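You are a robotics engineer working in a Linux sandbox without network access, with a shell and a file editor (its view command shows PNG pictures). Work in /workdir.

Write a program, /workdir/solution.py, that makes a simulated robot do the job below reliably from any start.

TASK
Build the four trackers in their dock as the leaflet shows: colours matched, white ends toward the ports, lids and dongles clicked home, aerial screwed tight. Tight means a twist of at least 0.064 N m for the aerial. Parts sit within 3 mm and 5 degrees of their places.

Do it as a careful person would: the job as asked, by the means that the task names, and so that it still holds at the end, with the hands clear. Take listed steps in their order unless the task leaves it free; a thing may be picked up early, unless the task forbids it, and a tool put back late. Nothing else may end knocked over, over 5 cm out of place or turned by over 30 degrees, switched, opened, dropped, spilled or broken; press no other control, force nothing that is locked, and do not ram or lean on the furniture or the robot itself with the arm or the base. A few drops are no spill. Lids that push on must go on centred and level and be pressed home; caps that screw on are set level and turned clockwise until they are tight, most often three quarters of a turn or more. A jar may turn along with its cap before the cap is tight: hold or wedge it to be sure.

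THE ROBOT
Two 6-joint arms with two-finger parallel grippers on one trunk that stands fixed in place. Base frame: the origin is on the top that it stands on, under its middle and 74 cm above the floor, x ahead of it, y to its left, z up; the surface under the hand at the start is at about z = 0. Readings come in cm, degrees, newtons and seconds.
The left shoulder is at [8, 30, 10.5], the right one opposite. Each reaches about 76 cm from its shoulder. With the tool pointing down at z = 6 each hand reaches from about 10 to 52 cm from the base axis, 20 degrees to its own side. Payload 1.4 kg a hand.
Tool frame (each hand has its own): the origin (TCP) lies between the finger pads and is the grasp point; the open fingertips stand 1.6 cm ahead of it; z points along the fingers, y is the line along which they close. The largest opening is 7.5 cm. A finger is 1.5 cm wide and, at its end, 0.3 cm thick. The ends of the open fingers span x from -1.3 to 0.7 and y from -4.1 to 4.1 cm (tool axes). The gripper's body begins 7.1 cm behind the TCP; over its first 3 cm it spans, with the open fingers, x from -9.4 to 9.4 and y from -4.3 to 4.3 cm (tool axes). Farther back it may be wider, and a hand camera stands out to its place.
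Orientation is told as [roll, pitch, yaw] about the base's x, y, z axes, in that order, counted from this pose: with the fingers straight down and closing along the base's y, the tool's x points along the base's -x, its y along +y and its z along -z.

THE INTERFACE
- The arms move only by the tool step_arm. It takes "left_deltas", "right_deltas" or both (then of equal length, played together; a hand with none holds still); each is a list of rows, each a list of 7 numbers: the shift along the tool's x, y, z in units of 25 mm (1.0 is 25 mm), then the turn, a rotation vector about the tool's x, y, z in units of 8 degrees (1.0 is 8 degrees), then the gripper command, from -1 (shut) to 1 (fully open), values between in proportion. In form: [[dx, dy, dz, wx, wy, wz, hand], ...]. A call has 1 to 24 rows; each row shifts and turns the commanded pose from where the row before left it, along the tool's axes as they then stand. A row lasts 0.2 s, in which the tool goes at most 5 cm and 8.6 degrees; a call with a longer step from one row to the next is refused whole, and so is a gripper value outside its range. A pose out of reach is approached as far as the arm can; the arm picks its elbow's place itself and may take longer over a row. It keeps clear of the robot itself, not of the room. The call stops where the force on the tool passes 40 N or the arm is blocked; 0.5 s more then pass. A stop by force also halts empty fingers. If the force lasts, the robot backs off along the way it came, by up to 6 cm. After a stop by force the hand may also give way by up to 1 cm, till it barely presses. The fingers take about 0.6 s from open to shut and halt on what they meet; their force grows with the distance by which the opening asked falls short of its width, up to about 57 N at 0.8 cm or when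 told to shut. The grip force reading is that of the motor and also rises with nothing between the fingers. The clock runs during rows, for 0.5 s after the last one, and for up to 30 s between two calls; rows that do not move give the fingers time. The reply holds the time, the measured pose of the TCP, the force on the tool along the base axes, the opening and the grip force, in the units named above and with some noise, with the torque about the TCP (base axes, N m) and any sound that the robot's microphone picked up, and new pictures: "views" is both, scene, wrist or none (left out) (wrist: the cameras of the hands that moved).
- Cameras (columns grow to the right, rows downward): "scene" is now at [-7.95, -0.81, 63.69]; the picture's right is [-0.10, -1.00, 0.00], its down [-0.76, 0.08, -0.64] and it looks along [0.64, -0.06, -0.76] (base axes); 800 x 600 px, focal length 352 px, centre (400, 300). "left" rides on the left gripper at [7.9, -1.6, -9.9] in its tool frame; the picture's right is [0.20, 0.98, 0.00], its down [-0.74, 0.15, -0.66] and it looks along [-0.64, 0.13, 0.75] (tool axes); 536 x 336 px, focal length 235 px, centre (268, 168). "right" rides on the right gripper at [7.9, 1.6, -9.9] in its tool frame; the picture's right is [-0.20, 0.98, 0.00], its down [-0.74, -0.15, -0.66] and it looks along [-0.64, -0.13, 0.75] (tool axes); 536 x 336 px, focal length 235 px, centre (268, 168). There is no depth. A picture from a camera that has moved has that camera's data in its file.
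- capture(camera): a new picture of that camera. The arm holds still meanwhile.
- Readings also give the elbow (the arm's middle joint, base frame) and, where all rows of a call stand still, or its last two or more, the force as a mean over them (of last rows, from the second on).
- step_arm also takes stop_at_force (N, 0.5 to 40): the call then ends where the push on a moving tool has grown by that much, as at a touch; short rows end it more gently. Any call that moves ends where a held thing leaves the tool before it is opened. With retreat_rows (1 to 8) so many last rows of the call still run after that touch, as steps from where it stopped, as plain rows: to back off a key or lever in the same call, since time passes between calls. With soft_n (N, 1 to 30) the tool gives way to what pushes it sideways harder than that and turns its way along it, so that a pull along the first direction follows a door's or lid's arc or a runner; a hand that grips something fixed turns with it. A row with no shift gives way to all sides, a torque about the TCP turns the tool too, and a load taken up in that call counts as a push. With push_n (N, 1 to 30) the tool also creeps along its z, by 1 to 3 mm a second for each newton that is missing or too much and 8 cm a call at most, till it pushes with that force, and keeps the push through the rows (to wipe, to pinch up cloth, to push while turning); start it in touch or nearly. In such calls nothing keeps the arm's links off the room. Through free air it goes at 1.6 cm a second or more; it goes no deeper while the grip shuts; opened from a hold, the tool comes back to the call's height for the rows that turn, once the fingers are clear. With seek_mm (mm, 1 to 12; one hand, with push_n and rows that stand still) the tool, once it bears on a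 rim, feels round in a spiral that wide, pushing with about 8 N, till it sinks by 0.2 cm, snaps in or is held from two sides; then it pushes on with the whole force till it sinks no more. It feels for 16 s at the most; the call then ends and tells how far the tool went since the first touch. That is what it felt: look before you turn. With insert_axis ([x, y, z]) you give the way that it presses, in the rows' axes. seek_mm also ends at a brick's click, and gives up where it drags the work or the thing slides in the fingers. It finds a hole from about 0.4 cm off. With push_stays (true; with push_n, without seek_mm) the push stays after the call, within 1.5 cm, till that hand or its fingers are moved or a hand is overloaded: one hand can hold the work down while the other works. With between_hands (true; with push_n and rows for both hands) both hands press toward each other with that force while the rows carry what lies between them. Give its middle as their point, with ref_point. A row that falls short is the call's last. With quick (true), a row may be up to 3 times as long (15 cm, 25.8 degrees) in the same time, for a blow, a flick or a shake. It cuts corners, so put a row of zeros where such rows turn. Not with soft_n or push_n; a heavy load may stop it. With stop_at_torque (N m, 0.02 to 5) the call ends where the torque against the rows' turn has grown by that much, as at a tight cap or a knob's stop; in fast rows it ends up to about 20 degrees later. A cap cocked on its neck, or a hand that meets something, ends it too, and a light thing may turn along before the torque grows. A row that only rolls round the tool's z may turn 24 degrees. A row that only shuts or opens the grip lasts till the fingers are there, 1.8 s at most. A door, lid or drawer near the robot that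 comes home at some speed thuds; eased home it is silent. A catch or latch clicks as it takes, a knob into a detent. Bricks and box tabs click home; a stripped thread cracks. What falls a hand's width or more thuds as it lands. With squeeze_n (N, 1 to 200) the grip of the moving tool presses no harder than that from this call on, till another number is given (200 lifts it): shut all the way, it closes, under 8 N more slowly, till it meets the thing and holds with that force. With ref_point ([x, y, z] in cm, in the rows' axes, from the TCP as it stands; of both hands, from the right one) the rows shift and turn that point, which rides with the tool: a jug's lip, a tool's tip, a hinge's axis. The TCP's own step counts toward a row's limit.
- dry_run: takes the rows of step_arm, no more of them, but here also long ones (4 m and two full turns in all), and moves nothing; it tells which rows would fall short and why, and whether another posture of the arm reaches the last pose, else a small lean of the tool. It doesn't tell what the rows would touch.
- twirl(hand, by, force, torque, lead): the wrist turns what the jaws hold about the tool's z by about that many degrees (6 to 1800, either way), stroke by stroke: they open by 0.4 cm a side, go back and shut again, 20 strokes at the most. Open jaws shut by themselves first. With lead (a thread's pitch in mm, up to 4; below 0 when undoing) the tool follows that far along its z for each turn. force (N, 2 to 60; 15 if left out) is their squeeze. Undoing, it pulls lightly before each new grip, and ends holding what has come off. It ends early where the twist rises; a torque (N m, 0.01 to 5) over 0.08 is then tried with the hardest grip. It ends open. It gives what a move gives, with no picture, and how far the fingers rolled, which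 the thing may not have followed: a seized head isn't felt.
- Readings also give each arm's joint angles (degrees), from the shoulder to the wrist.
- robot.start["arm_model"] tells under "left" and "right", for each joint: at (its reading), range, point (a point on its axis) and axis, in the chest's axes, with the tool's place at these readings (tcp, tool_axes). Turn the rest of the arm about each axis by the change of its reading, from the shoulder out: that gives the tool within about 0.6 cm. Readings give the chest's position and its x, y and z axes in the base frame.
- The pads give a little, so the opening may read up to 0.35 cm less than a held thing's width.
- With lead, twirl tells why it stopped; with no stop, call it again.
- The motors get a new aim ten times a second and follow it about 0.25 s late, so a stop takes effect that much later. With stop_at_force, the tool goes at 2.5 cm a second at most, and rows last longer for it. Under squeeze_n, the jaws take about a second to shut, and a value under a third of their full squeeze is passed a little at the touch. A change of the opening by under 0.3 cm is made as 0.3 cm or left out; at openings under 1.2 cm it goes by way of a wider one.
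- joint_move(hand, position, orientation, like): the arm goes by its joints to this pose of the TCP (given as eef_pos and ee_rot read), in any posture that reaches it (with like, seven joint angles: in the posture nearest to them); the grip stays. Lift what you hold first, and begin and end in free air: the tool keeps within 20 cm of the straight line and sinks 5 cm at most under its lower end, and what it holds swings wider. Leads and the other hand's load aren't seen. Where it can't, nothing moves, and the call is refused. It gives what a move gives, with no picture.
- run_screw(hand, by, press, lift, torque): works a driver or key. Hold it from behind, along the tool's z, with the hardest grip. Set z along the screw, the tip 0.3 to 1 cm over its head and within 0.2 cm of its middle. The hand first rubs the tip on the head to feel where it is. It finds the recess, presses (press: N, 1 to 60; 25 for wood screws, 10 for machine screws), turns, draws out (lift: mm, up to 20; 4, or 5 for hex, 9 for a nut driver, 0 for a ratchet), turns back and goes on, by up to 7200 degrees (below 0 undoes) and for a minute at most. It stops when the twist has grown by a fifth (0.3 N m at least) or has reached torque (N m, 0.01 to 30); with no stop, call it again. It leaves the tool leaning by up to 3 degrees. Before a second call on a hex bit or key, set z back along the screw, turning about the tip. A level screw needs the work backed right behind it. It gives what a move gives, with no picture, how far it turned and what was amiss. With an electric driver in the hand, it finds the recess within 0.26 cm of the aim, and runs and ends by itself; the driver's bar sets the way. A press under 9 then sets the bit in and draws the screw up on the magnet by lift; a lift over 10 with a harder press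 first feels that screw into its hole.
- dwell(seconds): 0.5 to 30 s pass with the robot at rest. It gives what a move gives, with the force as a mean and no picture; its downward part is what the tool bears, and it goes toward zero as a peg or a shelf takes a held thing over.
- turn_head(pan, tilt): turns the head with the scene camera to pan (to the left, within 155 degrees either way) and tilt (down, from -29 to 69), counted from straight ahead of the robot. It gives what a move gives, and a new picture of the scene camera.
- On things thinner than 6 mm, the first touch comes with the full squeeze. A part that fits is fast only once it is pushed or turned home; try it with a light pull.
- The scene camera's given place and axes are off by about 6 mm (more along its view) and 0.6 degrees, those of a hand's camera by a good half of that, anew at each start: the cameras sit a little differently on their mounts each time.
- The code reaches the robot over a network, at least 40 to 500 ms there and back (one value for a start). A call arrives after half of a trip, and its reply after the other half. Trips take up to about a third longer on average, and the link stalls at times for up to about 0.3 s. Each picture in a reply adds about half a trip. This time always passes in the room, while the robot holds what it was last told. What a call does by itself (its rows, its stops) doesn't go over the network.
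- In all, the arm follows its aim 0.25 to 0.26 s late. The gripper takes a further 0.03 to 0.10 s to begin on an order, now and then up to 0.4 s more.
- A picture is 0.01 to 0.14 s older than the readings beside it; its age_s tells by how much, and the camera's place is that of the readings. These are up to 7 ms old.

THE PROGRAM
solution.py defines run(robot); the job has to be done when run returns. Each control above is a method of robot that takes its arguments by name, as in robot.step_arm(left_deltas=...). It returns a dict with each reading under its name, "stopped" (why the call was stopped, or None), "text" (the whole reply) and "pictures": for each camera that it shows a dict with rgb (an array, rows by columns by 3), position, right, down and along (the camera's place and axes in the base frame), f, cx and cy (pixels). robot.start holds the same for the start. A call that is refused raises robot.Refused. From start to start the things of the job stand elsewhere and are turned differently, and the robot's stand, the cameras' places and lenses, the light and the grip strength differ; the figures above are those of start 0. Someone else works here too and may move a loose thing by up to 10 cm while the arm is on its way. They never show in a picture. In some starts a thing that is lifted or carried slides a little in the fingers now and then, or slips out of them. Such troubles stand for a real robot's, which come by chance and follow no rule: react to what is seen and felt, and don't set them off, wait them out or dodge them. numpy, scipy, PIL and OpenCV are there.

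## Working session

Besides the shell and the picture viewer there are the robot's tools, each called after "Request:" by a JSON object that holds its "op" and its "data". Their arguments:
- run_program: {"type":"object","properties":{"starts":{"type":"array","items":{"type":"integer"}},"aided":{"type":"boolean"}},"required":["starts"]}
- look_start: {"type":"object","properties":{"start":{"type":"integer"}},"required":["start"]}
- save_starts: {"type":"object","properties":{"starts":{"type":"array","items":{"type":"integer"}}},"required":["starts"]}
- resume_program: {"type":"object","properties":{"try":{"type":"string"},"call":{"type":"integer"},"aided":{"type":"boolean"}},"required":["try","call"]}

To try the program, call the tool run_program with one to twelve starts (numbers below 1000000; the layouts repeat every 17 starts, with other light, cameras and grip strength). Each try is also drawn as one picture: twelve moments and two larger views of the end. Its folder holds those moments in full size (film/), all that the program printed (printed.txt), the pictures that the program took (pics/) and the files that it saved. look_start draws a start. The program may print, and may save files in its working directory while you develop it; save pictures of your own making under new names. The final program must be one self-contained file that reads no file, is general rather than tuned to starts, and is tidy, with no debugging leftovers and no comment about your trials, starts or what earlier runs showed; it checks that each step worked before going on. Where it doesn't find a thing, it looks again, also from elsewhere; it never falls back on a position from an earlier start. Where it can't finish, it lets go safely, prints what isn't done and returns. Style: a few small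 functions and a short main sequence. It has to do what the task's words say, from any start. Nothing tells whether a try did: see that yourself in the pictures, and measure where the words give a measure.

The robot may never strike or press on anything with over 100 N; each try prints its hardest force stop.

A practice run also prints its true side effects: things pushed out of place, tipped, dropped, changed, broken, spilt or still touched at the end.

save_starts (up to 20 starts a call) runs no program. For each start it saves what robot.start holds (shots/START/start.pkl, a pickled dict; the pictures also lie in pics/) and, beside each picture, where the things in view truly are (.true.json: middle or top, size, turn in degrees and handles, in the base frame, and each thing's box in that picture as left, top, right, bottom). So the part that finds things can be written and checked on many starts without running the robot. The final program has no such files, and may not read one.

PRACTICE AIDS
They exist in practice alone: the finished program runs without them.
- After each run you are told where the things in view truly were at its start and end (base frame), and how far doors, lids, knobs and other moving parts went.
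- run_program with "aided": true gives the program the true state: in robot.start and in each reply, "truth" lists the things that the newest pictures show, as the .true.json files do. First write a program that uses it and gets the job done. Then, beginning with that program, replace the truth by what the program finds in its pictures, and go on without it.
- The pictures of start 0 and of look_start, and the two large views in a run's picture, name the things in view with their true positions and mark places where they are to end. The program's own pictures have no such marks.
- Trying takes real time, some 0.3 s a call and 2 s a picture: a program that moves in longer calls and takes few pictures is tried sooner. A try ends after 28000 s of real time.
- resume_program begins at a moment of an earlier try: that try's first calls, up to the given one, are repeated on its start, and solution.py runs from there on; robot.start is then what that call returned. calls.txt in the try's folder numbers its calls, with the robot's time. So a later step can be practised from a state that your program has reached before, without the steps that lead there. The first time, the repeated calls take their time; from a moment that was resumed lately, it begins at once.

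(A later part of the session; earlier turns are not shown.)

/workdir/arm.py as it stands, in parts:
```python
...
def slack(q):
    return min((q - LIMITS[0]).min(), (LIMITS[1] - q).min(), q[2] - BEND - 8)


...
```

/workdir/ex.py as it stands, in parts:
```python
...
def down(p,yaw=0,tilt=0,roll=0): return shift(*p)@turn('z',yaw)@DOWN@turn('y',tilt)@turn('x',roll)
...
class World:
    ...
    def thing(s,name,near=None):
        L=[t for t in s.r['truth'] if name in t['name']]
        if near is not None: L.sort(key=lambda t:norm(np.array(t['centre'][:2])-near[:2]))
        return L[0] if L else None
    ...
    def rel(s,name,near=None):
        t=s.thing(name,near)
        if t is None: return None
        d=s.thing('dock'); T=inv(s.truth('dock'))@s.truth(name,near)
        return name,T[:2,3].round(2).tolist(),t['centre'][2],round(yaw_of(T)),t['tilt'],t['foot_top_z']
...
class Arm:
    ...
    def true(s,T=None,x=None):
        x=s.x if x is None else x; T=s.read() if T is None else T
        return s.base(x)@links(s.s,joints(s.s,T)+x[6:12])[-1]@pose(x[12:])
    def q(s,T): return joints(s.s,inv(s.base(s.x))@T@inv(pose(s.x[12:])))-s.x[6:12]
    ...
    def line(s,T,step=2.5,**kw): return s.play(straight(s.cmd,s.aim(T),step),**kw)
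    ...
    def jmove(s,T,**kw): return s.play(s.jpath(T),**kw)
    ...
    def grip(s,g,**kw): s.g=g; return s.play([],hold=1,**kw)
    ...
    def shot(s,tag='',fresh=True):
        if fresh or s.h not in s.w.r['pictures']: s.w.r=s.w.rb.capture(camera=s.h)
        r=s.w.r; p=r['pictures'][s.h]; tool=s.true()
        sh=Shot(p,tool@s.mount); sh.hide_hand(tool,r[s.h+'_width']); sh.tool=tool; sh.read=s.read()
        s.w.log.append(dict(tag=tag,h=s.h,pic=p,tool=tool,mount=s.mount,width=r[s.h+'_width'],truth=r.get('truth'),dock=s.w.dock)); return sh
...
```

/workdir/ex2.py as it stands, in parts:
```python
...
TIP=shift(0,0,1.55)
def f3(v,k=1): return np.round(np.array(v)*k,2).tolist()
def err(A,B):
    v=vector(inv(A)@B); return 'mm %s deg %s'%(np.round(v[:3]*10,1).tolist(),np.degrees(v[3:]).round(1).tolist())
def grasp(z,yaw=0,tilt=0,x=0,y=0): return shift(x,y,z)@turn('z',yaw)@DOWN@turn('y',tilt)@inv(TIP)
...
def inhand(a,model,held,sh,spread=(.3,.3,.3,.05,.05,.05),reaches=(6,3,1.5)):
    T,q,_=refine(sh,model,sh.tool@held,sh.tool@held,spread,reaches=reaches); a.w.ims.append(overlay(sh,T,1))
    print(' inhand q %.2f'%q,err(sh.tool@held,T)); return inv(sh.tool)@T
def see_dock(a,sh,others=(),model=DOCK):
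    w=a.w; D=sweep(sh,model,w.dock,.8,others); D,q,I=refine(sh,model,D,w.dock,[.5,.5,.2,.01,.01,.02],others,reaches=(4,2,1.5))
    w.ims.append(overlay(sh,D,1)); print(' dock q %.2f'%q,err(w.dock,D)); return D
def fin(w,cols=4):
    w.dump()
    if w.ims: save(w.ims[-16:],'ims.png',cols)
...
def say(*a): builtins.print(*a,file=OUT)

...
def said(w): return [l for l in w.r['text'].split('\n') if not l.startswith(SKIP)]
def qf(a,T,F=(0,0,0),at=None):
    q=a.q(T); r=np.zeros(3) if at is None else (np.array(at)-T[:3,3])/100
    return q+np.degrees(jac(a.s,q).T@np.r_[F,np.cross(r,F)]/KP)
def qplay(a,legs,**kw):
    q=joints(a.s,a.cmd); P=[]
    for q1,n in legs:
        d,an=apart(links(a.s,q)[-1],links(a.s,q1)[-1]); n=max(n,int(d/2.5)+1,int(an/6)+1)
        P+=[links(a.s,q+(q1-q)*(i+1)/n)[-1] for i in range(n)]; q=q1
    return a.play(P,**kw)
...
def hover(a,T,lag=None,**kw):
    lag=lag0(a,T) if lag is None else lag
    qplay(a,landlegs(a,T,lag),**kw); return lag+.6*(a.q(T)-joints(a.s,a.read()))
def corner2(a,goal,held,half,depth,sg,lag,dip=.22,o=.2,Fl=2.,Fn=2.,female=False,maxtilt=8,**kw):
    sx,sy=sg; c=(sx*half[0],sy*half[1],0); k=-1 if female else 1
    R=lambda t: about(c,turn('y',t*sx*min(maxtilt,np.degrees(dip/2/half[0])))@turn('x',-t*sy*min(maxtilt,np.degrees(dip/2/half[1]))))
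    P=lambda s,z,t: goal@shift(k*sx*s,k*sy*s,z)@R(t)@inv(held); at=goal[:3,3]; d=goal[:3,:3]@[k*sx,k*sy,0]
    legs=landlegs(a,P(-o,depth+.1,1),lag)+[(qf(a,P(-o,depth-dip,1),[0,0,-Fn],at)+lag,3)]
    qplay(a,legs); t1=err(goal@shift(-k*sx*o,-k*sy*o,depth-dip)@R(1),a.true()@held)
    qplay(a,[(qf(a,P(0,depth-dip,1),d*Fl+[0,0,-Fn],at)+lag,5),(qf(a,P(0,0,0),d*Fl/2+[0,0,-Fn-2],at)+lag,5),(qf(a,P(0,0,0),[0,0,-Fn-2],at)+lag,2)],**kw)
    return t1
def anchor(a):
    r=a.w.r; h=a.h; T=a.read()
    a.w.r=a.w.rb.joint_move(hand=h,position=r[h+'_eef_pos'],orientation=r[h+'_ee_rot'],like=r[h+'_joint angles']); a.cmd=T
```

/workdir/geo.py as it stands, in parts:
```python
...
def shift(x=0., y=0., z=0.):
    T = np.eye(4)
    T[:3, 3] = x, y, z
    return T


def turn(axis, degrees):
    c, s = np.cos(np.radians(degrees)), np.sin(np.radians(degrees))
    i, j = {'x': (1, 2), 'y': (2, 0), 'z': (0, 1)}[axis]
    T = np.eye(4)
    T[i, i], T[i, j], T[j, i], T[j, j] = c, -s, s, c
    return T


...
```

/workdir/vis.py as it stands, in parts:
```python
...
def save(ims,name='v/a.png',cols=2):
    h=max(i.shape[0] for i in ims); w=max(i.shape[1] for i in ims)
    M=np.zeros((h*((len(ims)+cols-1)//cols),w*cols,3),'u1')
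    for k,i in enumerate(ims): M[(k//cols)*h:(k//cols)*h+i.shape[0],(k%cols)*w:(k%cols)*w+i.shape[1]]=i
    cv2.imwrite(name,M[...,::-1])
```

View /workdir/v/a.png

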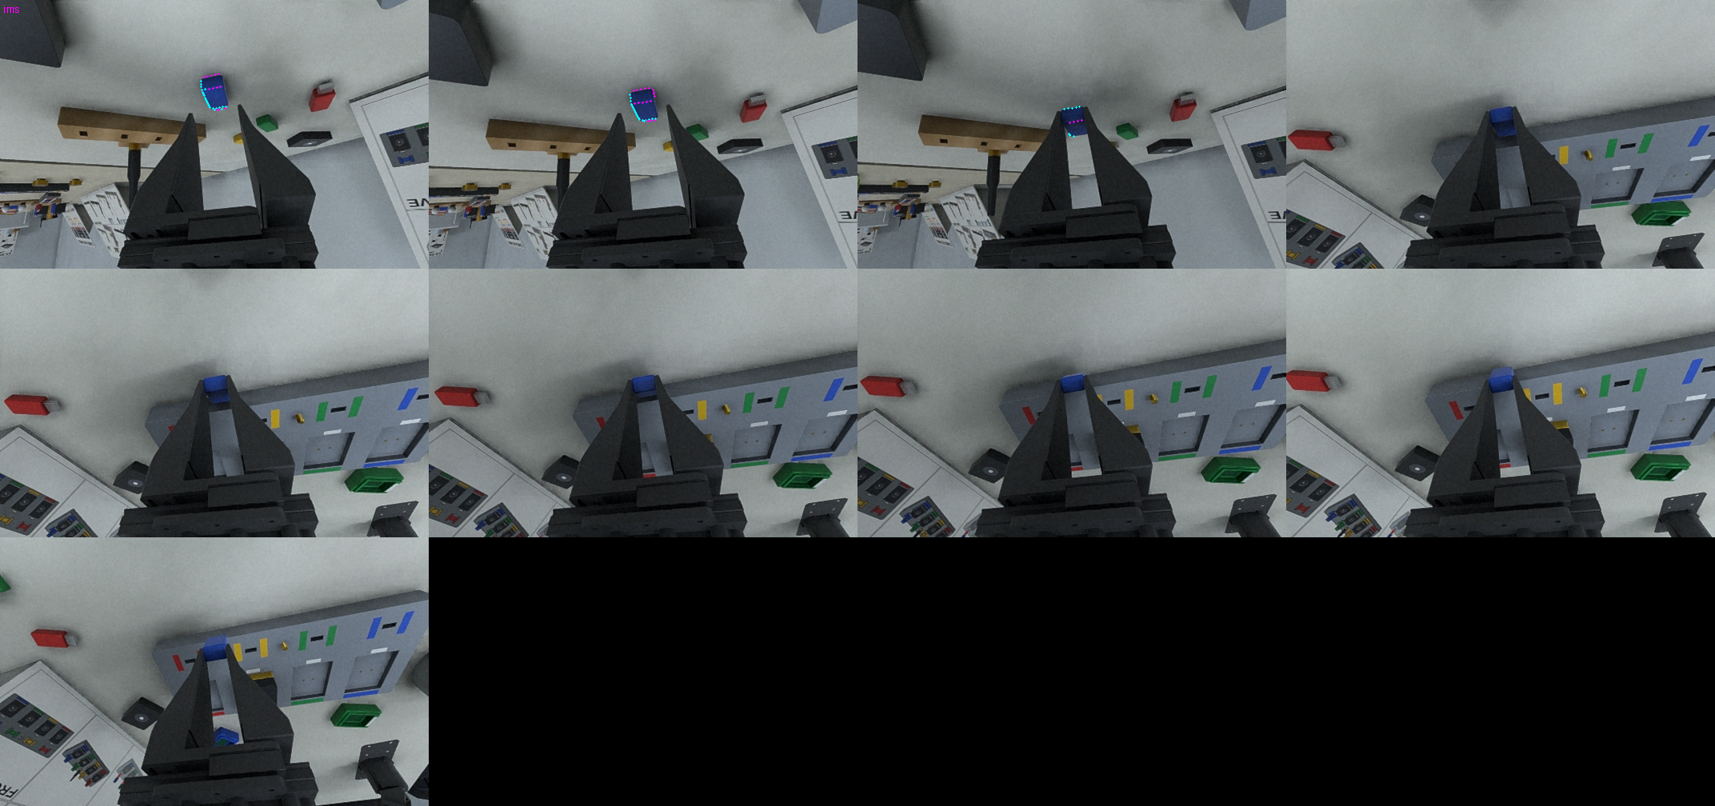

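```bash
cd /workdir
tail -1 runs/018_start1/calls.txt
cat > solution.py <<'E'
import sys
sys.path.insert(0, '/workdir')
from ex2 import *
def run(robot):
    w=World(robot,'/workdir/state1.pkl'); w.ims=[]; rng=np.random.default_rng(0)
    a=w.arms['right']; anchor(a); a.g=-1
    name='blue dongle'; M=DONGLE['blue']; s=-1
    wall=w.dock@shift(-7,6.49,-H)   # y outward
    def at(n,h,t=0): return wall@shift(0,n,h)@turn('z',90*s)@DOWN@turn('y',t)@inv(TIP)
    a.line(at(2.5,4.3),step=1); a.grip(-1,squeeze_n=3); n=-wall[:3,1]
    qplay(a,[(qf(a,at(1.5,4.3),n*1.),4),(qf(a,at(.6,4.3,-10),n*1.5),6)]); t=w.thing(name); say(t,w.r['right_force'],err(at(.6,4.3,-10),a.true()))
    a.grip(-1,squeeze_n=50); qplay(a,[(a.q(at(1.5,4.5,-10)),3),(a.q(at(1.5,8.5,-10)),3)],views='wrist'); say(w.thing(name),(a.true()@TIP)[:3,3])
    held=inv(at(.6,4.3,-10))@wall@shift(0,.6,4.3-1.4)
    goal=shift(3.5,4.4,0)@shift(0,0,1.1)@turn('z',0)   # body centre frame when home
    low=shift(0,0,-2.2); goal=goal@low
    for k in range(8):
        lag=hover(a,w.dock@goal@shift(0,0,2.0)@inv(held@low),views='wrist'); sh=a.shot('over',False)
        held=inhand(a,M,held,sh,(.3,.3,.3,.15,.02,.02) if k==0 else (.1,.1,.1,.03,.02,.02),reaches=(5,3,1.5)); D=see_dock(a,sh,[(M,sh.tool@held)]); sg=[(1,1),(1,-1),(-1,1),(-1,-1)][k%4]
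        say('  est',f3((inv(D)@sh.tool@held)[:3,3]),err(D@goal,sh.tool@held@low),w.rel(name)[1:])
        t1=corner2(a,D@goal@shift(0,0,.5),held@low,(.6,.22),.6,sg,lag,dip=.15,o=.2,maxtilt=10,Fl=1.5)
        say(sg,'touch',t1,'end',err(D@goal,a.true()@held@low),w.r['right_force'],w.rel(name)[1:],w.thing('dock')['centre'],said(w))
        qplay(a,[(a.q(shift(0,0,1.5)@a.true()),4)])
    fin(w)
E
```

```text
136 295.9 s step_arm
```

Request:
{"op": "resume_program", "data": {"try": "runs/018_start1", "call": 136, "aided": true}}

```text
start 1: the program ran to its end; ended at 379 s after 38 calls; force stops 0; side effects: dock dongle blue is still touched; picture: runs/019_start1/film.png
truly, at the start (base frame, cm): charging dock middle [22.2, -8.9, 1.8], turned 170.0 degrees; red tracker shell middle [54.4, 41.6, 1.0], turned -157.0 degrees; battery middle [34.2, 36.0, 0.8], turned -62.0 degrees; yellow tracker shell middle [19.8, 27.1, 1.0], turned -114.0 degrees; battery middle [20.9, 18.6, 0.8], turned -157.0 degrees; green tracker shell middle [12.2, 6.7, 1.0], turned 64.0 degrees; battery middle [26.2, 11.5, 0.8], turned 133.0 degrees; blue tracker shell middle [35.7, 5.6, 1.0], turned -55.0 degrees; battery middle [33.9, 27.1, 0.8], turned -3.0 degrees; tracker lid middle [44.8, -6.9, 0.7], turned 114.0 degrees; red dongle middle [45.7, -22.6, 0.6], turned 63.0 degrees; tracker lid middle [22.7, -29.9, 0.7], turned 110.0 degrees; yellow dongle middle [49.7, -34.8, 0.6], turned -80.0 degrees; tracker lid middle [43.4, -15.4, 0.7], turned -45.0 degrees; green dongle middle [47.4, -29.6, 0.6], turned -100.0 degrees; tracker lid middle [60.2, -29.1, 0.7], turned 122.0 degrees
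truly, at the end (base frame, cm): charging dock middle [22.2, -8.9, 1.8], turned 170.0 degrees; red tracker shell middle [54.4, 41.6, 1.0], turned -157.0 degrees; battery middle [34.2, 36.0, 0.8], turned -62.0 degrees; yellow tracker shell middle [26.0, -7.4, 3.0], turned 170.0 degrees; green tracker shell middle [12.2, 6.7, 1.0], turned 64.0 degrees; battery middle [26.2, 11.5, 0.8], turned 133.0 degrees; blue tracker shell middle [35.7, 5.6, 1.0], turned -55.0 degrees; battery middle [33.9, 27.1, 0.8], turned -3.0 degrees; tracker lid middle [44.8, -6.9, 0.7], turned 114.0 degrees; tracker lid middle [22.7, -29.9, 0.7], turned 110.0 degrees; tracker lid middle [26.0, -7.4, 4.3], turned 170.0 degrees; tracker lid middle [60.2, -29.1, 0.7], turned 122.0 degrees; blue dongle middle [17.2, -13.6, 4.9], turned -10.0 degrees; dongle holder middle [35.2, -41.1, 0.9], turned -75.0 degrees; leaflet middle [60.9, -0.5, 13.3], turned -92.0 degrees
 inhand q 0.34 mm [-0.4, -0.0, -0.2] deg [0.4, -0.0, -0.1]
 dock q 0.80 mm [-0.7, -0.4, -0.5] deg [0.1, -0.1, -0.0]
STOP t 312.6 [ 17.28 -13.59   7.6 ] F [0.9, 0.5, 4.8] M [0.05, -0.05, -0.01] w 1.68 51.1 None ["right hand out of reach, approached as far as the arm can: row 5 (row 5: the arm would meet the robot's body; short by 0.4 cm and 1.0 degrees)"]
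 inhand q 0.38 mm [-0.3, 0.4, -0.3] deg [0.4, 0.0, -0.0]
 dock q 0.77 mm [-0.5, -0.5, -0.8] deg [0.1, -0.1, -0.0]
 inhand q 0.28 mm [0.0, 0.4, -0.3] deg [0.4, -0.1, -0.0]
 dock q 0.78 mm [-0.5, -0.3, -0.7] deg [0.2, -0.1, 0.0]
 inhand q 0.28 mm [0.0, 0.5, -0.4] deg [0.5, -0.1, -0.1]
 dock q 0.78 mm [-0.7, -0.4, -0.7] deg [0.1, -0.1, 0.0]
 inhand q 0.24 mm [0.1, 0.3, -0.2] deg [0.3, -0.1, -0.0]
 dock q 0.75 mm [-0.3, -0.4, -0.5] deg [0.1, -0.1, 0.1]
STOP t 349.1 [ 16.82 -14.13   7.57] F [-1.9, -2.2, 7.9] M [-0.01, 0.02, 0.03] w 1.68 50.9 None ["right hand out of reach, approached as far as the arm can: row 2 (row 2: the arm would meet the robot's body; short by 0.4 cm and 1.0 degrees)"]
 inhand q 0.18 mm [-0.1, -0.2, 0.2] deg [-0.2, 0.1, -0.0]
 dock q 0.78 mm [-0.8, -0.5, -0.6] deg [0.1, -0.1, 0.0]
 inhand q 0.12 mm [0.1, -0.0, -0.0] deg [0.0, -0.0, -0.0]
 dock q 0.79 mm [-0.6, -0.8, -0.8] deg [0.1, -0.1, 0.1]
 inhand q 0.18 mm [-0.1, 0.1, -0.1] deg [0.2, 0.0, -0.0]
 dock q 0.79 mm [-1.0, -0.7, -0.7] deg [0.1, -0.1, -0.0]
```

```bash
cd /workdir && cat runs/019*/o.txt | cut -c1-290; python3 -c "
import cv2,numpy as np
im=cv2.imread('runs/019_start1/ims.png'); T=[im[r*336+70:r*336+230,c*536+190:c*536+350] for r in range(2) for c in range(4)]
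cv2.imwrite('v/a.png',cv2.resize(np.vstack([np.hstack(T[:4]),np.hstack(T[4:])]),None,fx=2.4,fy=2.4,interpolation=cv2.INTER_CUBIC))"
```

```text
{'name': 'blue dongle', 'centre': [27.8, -17.3, 2.8], 'size': [1.8, 1.2, 4.4], 'yaw': -10.0, 'tilt': 9, 'foot_top_z': [0.5, 5.1]} [-0.3, -0.8, 0.8] mm [0.7, -0.5, -0.3] deg [-0.0, 0.8, -0.1]
{'name': 'blue dongle', 'centre': [27.6, -18.2, 6.6], 'size': [1.8, 1.2, 4.4], 'yaw': -10.0, 'tilt': 9, 'foot_top_z': [4.3, 8.8]} [ 27.683 -18.043   8.087]
  est [3.58, 4.48, 3.04] mm [1.0, 1.0, 19.4] deg [0.6, -0.5, -0.2] ([3.56, 4.59], 5.5, 180, 10, [3.2, 7.7])
(1, 1) touch mm [0.2, 0.5, 2.5] deg [-0.2, 0.1, -0.1] end mm [-0.4, -1.0, 12.7] deg [-10.2, 7.2, 0.8] [0.9, 0.5, 4.8] ([3.54, 4.69], 4.8, 180, 22, [2.4, 7.1]) [22.2, -8.9, 1.8] ["right hand out of reach, approached as far as the arm can: row 5 (row 5: the arm would meet the robot's body; s
  est [4.49, 6.2, 2.36] mm [10.8, 19.5, 12.7] deg [3.9, -2.2, 0.0] ([4.48, 6.27], 4.8, 180, 7, [2.5, 7.1])
(1, -1) touch mm [7.3, 6.7, 2.2] deg [0.7, -1.4, 0.4] end mm [5.6, 8.3, 11.7] deg [0.7, -0.6, -0.1] [-1.3, -1.1, 18.3] ([4.06, 5.18], 4.8, 180, 10, [2.5, 7.1]) [22.2, -8.9, 1.8] []
  est [4.6, 6.19, 2.34] mm [11.9, 19.4, 12.5] deg [4.0, -2.4, 0.1] ([4.59, 6.19], 4.8, 180, 7, [2.5, 7.1])
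(-1, 1) touch mm [4.2, 10.0, 2.5] deg [1.5, -0.7, -0.4] end mm [6.0, 8.3, 11.2] deg [0.7, -1.4, -0.1] [-1.3, -2.6, 17.7] ([3.96, 5.17], 4.8, 180, 11, [2.5, 7.1]) [22.2, -8.9, 1.8] []
  est [4.5, 6.15, 2.3] mm [11.0, 19.0, 12.1] deg [4.0, -2.5, 0.1] ([4.51, 6.08], 4.8, 180, 8, [2.5, 7.1])
(-1, -1) touch mm [4.6, 5.6, 0.2] deg [0.8, -0.6, -0.1] end mm [7.1, 7.4, 11.0] deg [0.5, -1.3, -0.1] [-0.2, -2.0, 15.0] ([4.08, 5.09], 4.8, 180, 11, [2.5, 7.1]) [22.2, -8.9, 1.8] []
  est [4.63, 6.12, 2.28] mm [12.3, 18.7, 11.8] deg [3.9, -2.6, 0.2] ([4.63, 5.99], 4.8, 180, 9, [2.5, 7.1])
(1, 1) touch mm [5.1, 8.4, 2.5] deg [1.2, -1.1, -0.3] end mm [3.5, 6.7, 10.9] deg [-8.9, 6.0, 0.5] [-1.9, -2.2, 7.9] ([4.04, 5.28], 4.7, 180, 22, [2.4, 7.1]) [22.2, -8.9, 1.8] ["right hand out of reach, approached as far as the arm can: row 2 (row 2: the arm would meet the robot's body; sh
  est [3.87, 5.06, 2.27] mm [4.0, 7.3, 11.7] deg [2.0, -0.8, -0.2] ([3.9, 4.95], 4.8, 180, 10, [2.5, 7.1])
(1, -1) touch mm [3.5, 2.0, 2.2] deg [-0.1, -0.8, 0.4] end mm [1.9, 3.5, 10.9] deg [-0.1, -0.3, 0.2] [-0.6, -2.5, 16.5] ([3.66, 4.6], 4.8, 180, 12, [2.5, 7.1]) [22.2, -8.9, 1.8] []
  est [3.91, 5.04, 2.26] mm [4.5, 7.1, 11.6] deg [1.8, -1.0, 0.0] ([3.9, 4.95], 4.8, 180, 10, [2.5, 7.1])
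(-1, 1) touch mm [1.8, 5.4, 0.9] deg [0.8, -0.3, -0.3] end mm [4.3, 3.7, 11.0] deg [0.1, -1.3, -0.2] [-0.1, -2.2, 16.1] ([3.85, 4.64], 4.8, 180, 12, [2.5, 7.1]) [22.2, -8.9, 1.8] []
  est [3.92, 5.05, 2.25] mm [4.6, 7.3, 11.5] deg [2.1, -1.0, 0.1] ([3.9, 4.95], 4.8, 180, 10, [2.5, 7.1])
(-1, -1) touch mm [0.9, 2.3, 1.2] deg [0.6, -0.3, 0.1] end mm [3.0, 4.0, 10.7] deg [0.1, -0.8, -0.1] [-0.1, -1.7, 16.1] ([3.64, 4.7], 4.8, 180, 12, [2.5, 7.1]) [22.2, -8.9, 1.8] []
```

View /workdir/v/a.png

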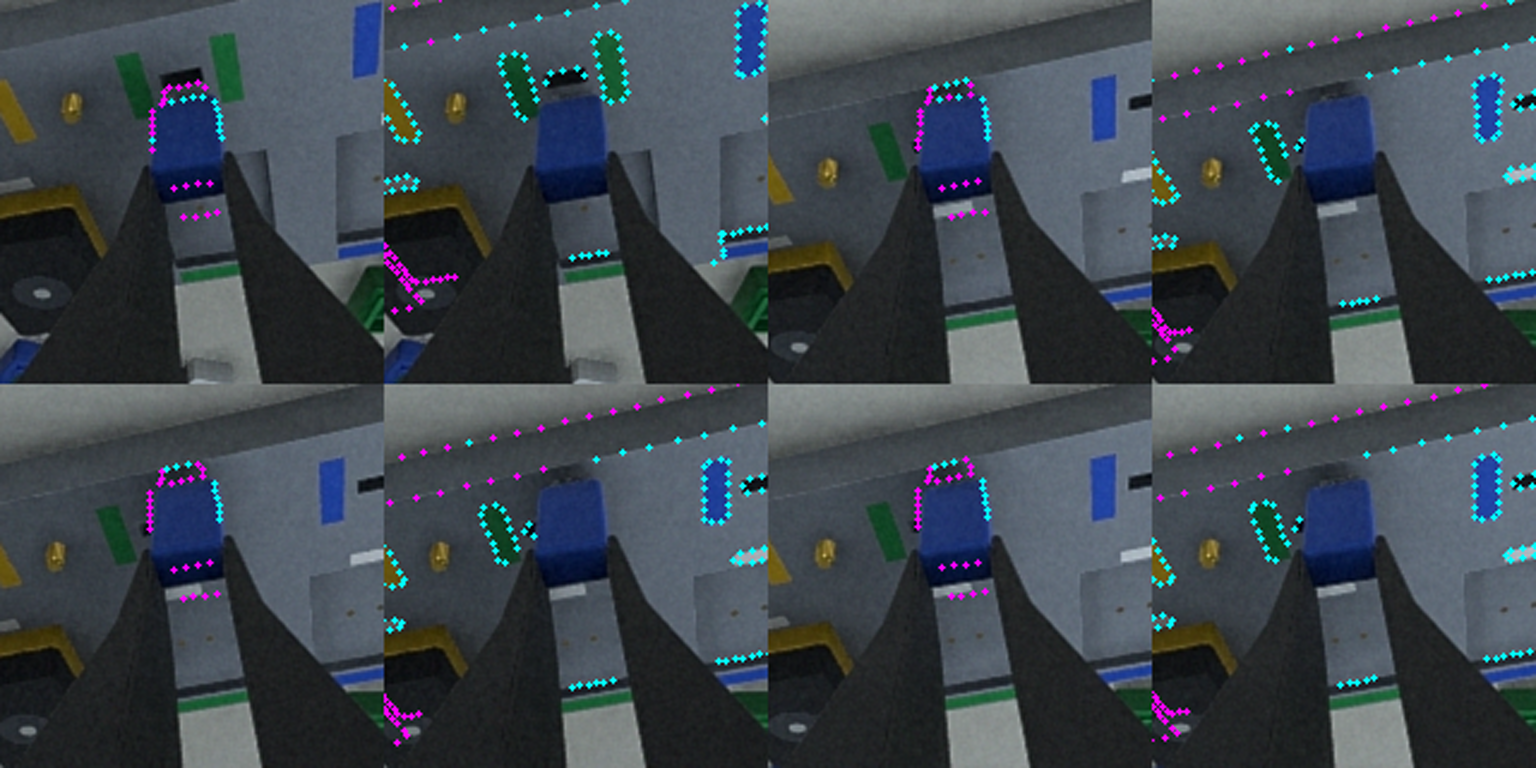

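```bash
cd /workdir
cat > solution.py <<'E'
import sys
sys.path.insert(0, '/workdir')
from ex2 import *
def run(robot):
    w=World(robot,'/workdir/state1.pkl'); w.ims=[]
    a=w.arms['right']; a.jmove(down([30,-30,14]))
    c=np.array([35.9,-43.7,0])
    for y,z,t,back in((-20,9,0,2),(-60,9,0,1),(-100,9,0,1),(-20,7,20,1),(-25,6.5,0,0)):
        T=shift(*c)@grasp(z,y,t)@shift(-back,0,0)
        a.jmove(shift(0,0,12-z)@T); a.line(T,views='wrist'); a.shot('aerial',False); say(w.thing('aerial'),w.thing('holder'),w.thing('leaflet'))
        a.line(shift(0,0,12-z)@T)
    S=w.dock@shift(0,4.4,0)
    for y,t in((0,15),(-70,20),(60,0),(100,15)):
        T=shift(*S[:3,3])@grasp(2,y,t); 
        if slack(a.q(T))<2: continue
        a.jmove(shift(0,0,7)@T); a.line(T,views='wrist'); a.shot('stud',False); a.line(shift(0,0,7)@T)
    fin(w)
E
```

```text
(no output)
```

Request:
{"op": "run_program", "data": {"starts": [1], "aided": true}}

```text
start 1: the program ran to its end; ended at 47 s after 28 calls; force stops 0; side effects: none; picture: runs/020_start1/film.png
truly, at the start (base frame, cm): charging dock middle [22.2, -8.9, 1.8], turned 170.0 degrees; red tracker shell middle [54.4, 41.6, 1.0], turned -157.0 degrees; battery middle [34.2, 36.0, 0.8], turned -62.0 degrees; yellow tracker shell middle [19.8, 27.1, 1.0], turned -114.0 degrees; battery middle [20.9, 18.6, 0.8], turned -157.0 degrees; green tracker shell middle [12.2, 6.7, 1.0], turned 64.0 degrees; battery middle [26.2, 11.5, 0.8], turned 133.0 degrees; blue tracker shell middle [35.7, 5.6, 1.0], turned -55.0 degrees; battery middle [33.9, 27.1, 0.8], turned -3.0 degrees; tracker lid middle [44.8, -6.9, 0.7], turned 114.0 degrees; red dongle middle [45.7, -22.6, 0.6], turned 63.0 degrees; tracker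 lid middle [22.7, -29.9, 0.7], turned 110.0 degrees; yellow dongle middle [49.7, -34.8, 0.6], turned -80.0 degrees; tracker lid middle [43.4, -15.4, 0.7], turned -45.0 degrees; green dongle middle [47.4, -29.6, 0.6], turned -100.0 degrees; tracker lid middle [60.2, -29.1, 0.7], turned 122.0 degrees
truly, at the end (base frame, cm): charging dock middle [22.2, -8.9, 1.8], turned 170.0 degrees; red tracker shell middle [54.4, 41.6, 1.0], turned -157.0 degrees; battery middle [34.2, 36.0, 0.8], turned -62.0 degrees; yellow tracker shell middle [19.8, 27.1, 1.0], turned -114.0 degrees; battery middle [20.9, 18.6, 0.8], turned -157.0 degrees; green tracker shell middle [12.2, 6.7, 1.0], turned 64.0 degrees; battery middle [26.2, 11.5, 0.8], turned 133.0 degrees; blue tracker shell middle [35.7, 5.6, 1.0], turned -55.0 degrees; battery middle [33.9, 27.1, 0.8], turned -3.0 degrees; tracker lid middle [44.8, -6.9, 0.7], turned 114.0 degrees; red dongle middle [45.7, -22.6, 0.6], turned 63.0 degrees; tracker lid middle [22.7, -29.9, 0.7], turned 110.0 degrees; tracker lid middle [43.4, -15.4, 0.7], turned -45.0 degrees; blue dongle middle [36.7, -28.8, 0.6], turned -125.0 degrees; aerial middle [35.9, -43.7, 4.9], turned 15.0 degrees; dongle holder middle [35.2, -41.1, 0.9], turned -75.0 degrees
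STOP t 15.2 [ 36.09 -44.21  13.85] F [-1.1, 0.7, 0.1] M [0.0, 0.0, 0.0] w 7.5 0.1 None ['right hand out of reach, approached as far as the arm can: row 4 (row 4: joint 4 at its end (1 is at the shoulder); short by 0.2 cm and 6.0 degrees)']
STOP t 16.3 [ 36.12 -44.26  12.74] F [-1.6, 0.7, -0.4] M [-0.03, -0.02, -0.02] w 7.5 0.1 None ['right hand out of reach, approached as far as the arm can: row 2 (row 2: joint 4 at its end (1 is at the shoulder); short by 0.2 cm and 3.0 degrees)']
STOP t 17.2 [ 36.04 -44.17  12.73] F [-0.8, 0.4, 0.1] M [0.01, 0.02, 0.0] w 7.5 0.0 None ['right hand out of reach, approached as far as the arm can: row 1 (row 1: joint 4 at its end (1 is at the shoulder); short by 0.3 cm and 3.0 degrees)']
```

```bash
cd /workdir && cat runs/020*/o.txt | cut -c1-420; python3 -c "
import pickle,cv2,numpy as np
from vis import save
L=pickle.load(open('runs/020_start1/log.pkl','rb'))
save([np.clip(cv2.resize(e['pic']['rgb'][40:280,160:380],None,fx=2,fy=2,interpolation=cv2.INTER_CUBIC)*1.5,0,255).astype('u1') for e in L][:8],cols=4)"
```

```text
None None None
None None None
None None None
None None None
None None None
```

View /workdir/v/a.png

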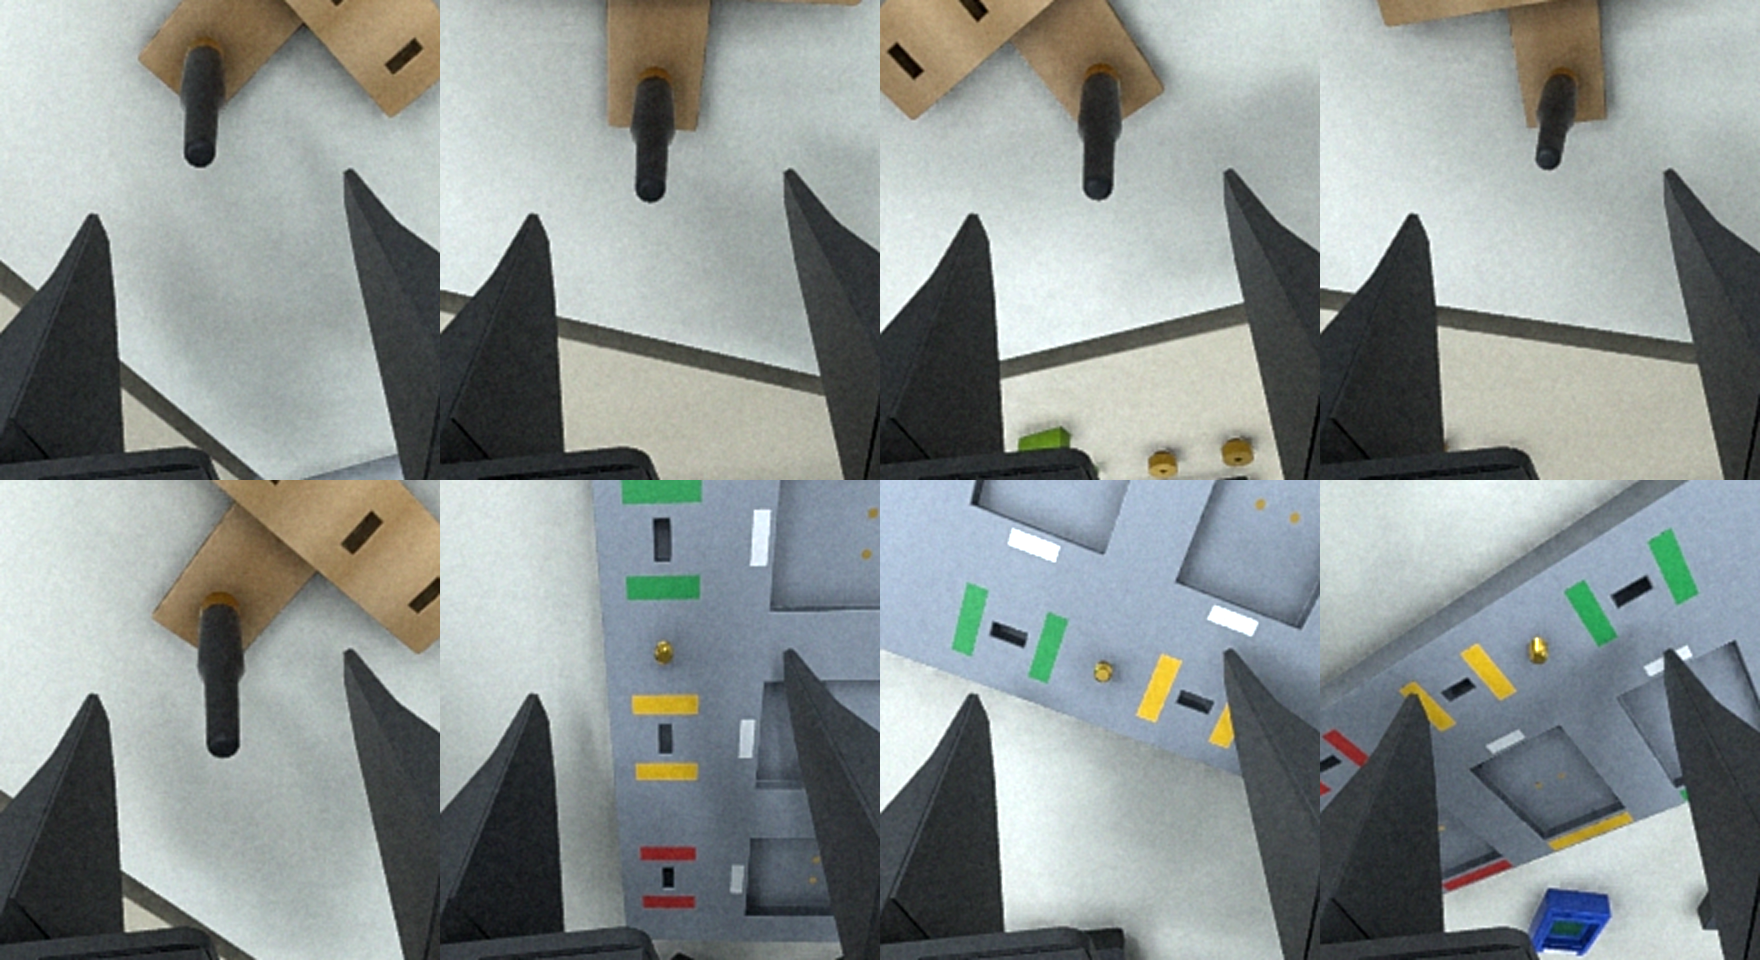

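```bash
cd /workdir && ls && wc -l *.py
```

```text
Ts.pkl
__pycache__
arm.py
bund.py
cal1.pkl
cal9.pkl
dev.py
dev2.py
ex.py
ex2.py
geo.py
kin.py
mont.py
parts.py
pics
runs
shots
solution.py
start0
state1.pkl
t1.py
t2.py
t3.py
t4.py
t5.py
t6.py
t7.py
t8.py
v
vis.py
z1.py
z2.py
z3.py
   45 arm.py
   31 bund.py
   44 dev.py
   53 dev2.py
  112 ex.py
   96 ex2.py
  203 geo.py
   45 kin.py
   17 mont.py
   19 parts.py
   17 solution.py
   13 t1.py
   45 t2.py
   10 t3.py
   16 t4.py
   43 t5.py
   68 t6.py
   31 t7.py
   22 t8.py
   47 vis.py
    7 z1.py
   43 z2.py
   14 z3.py
 1041 total
```

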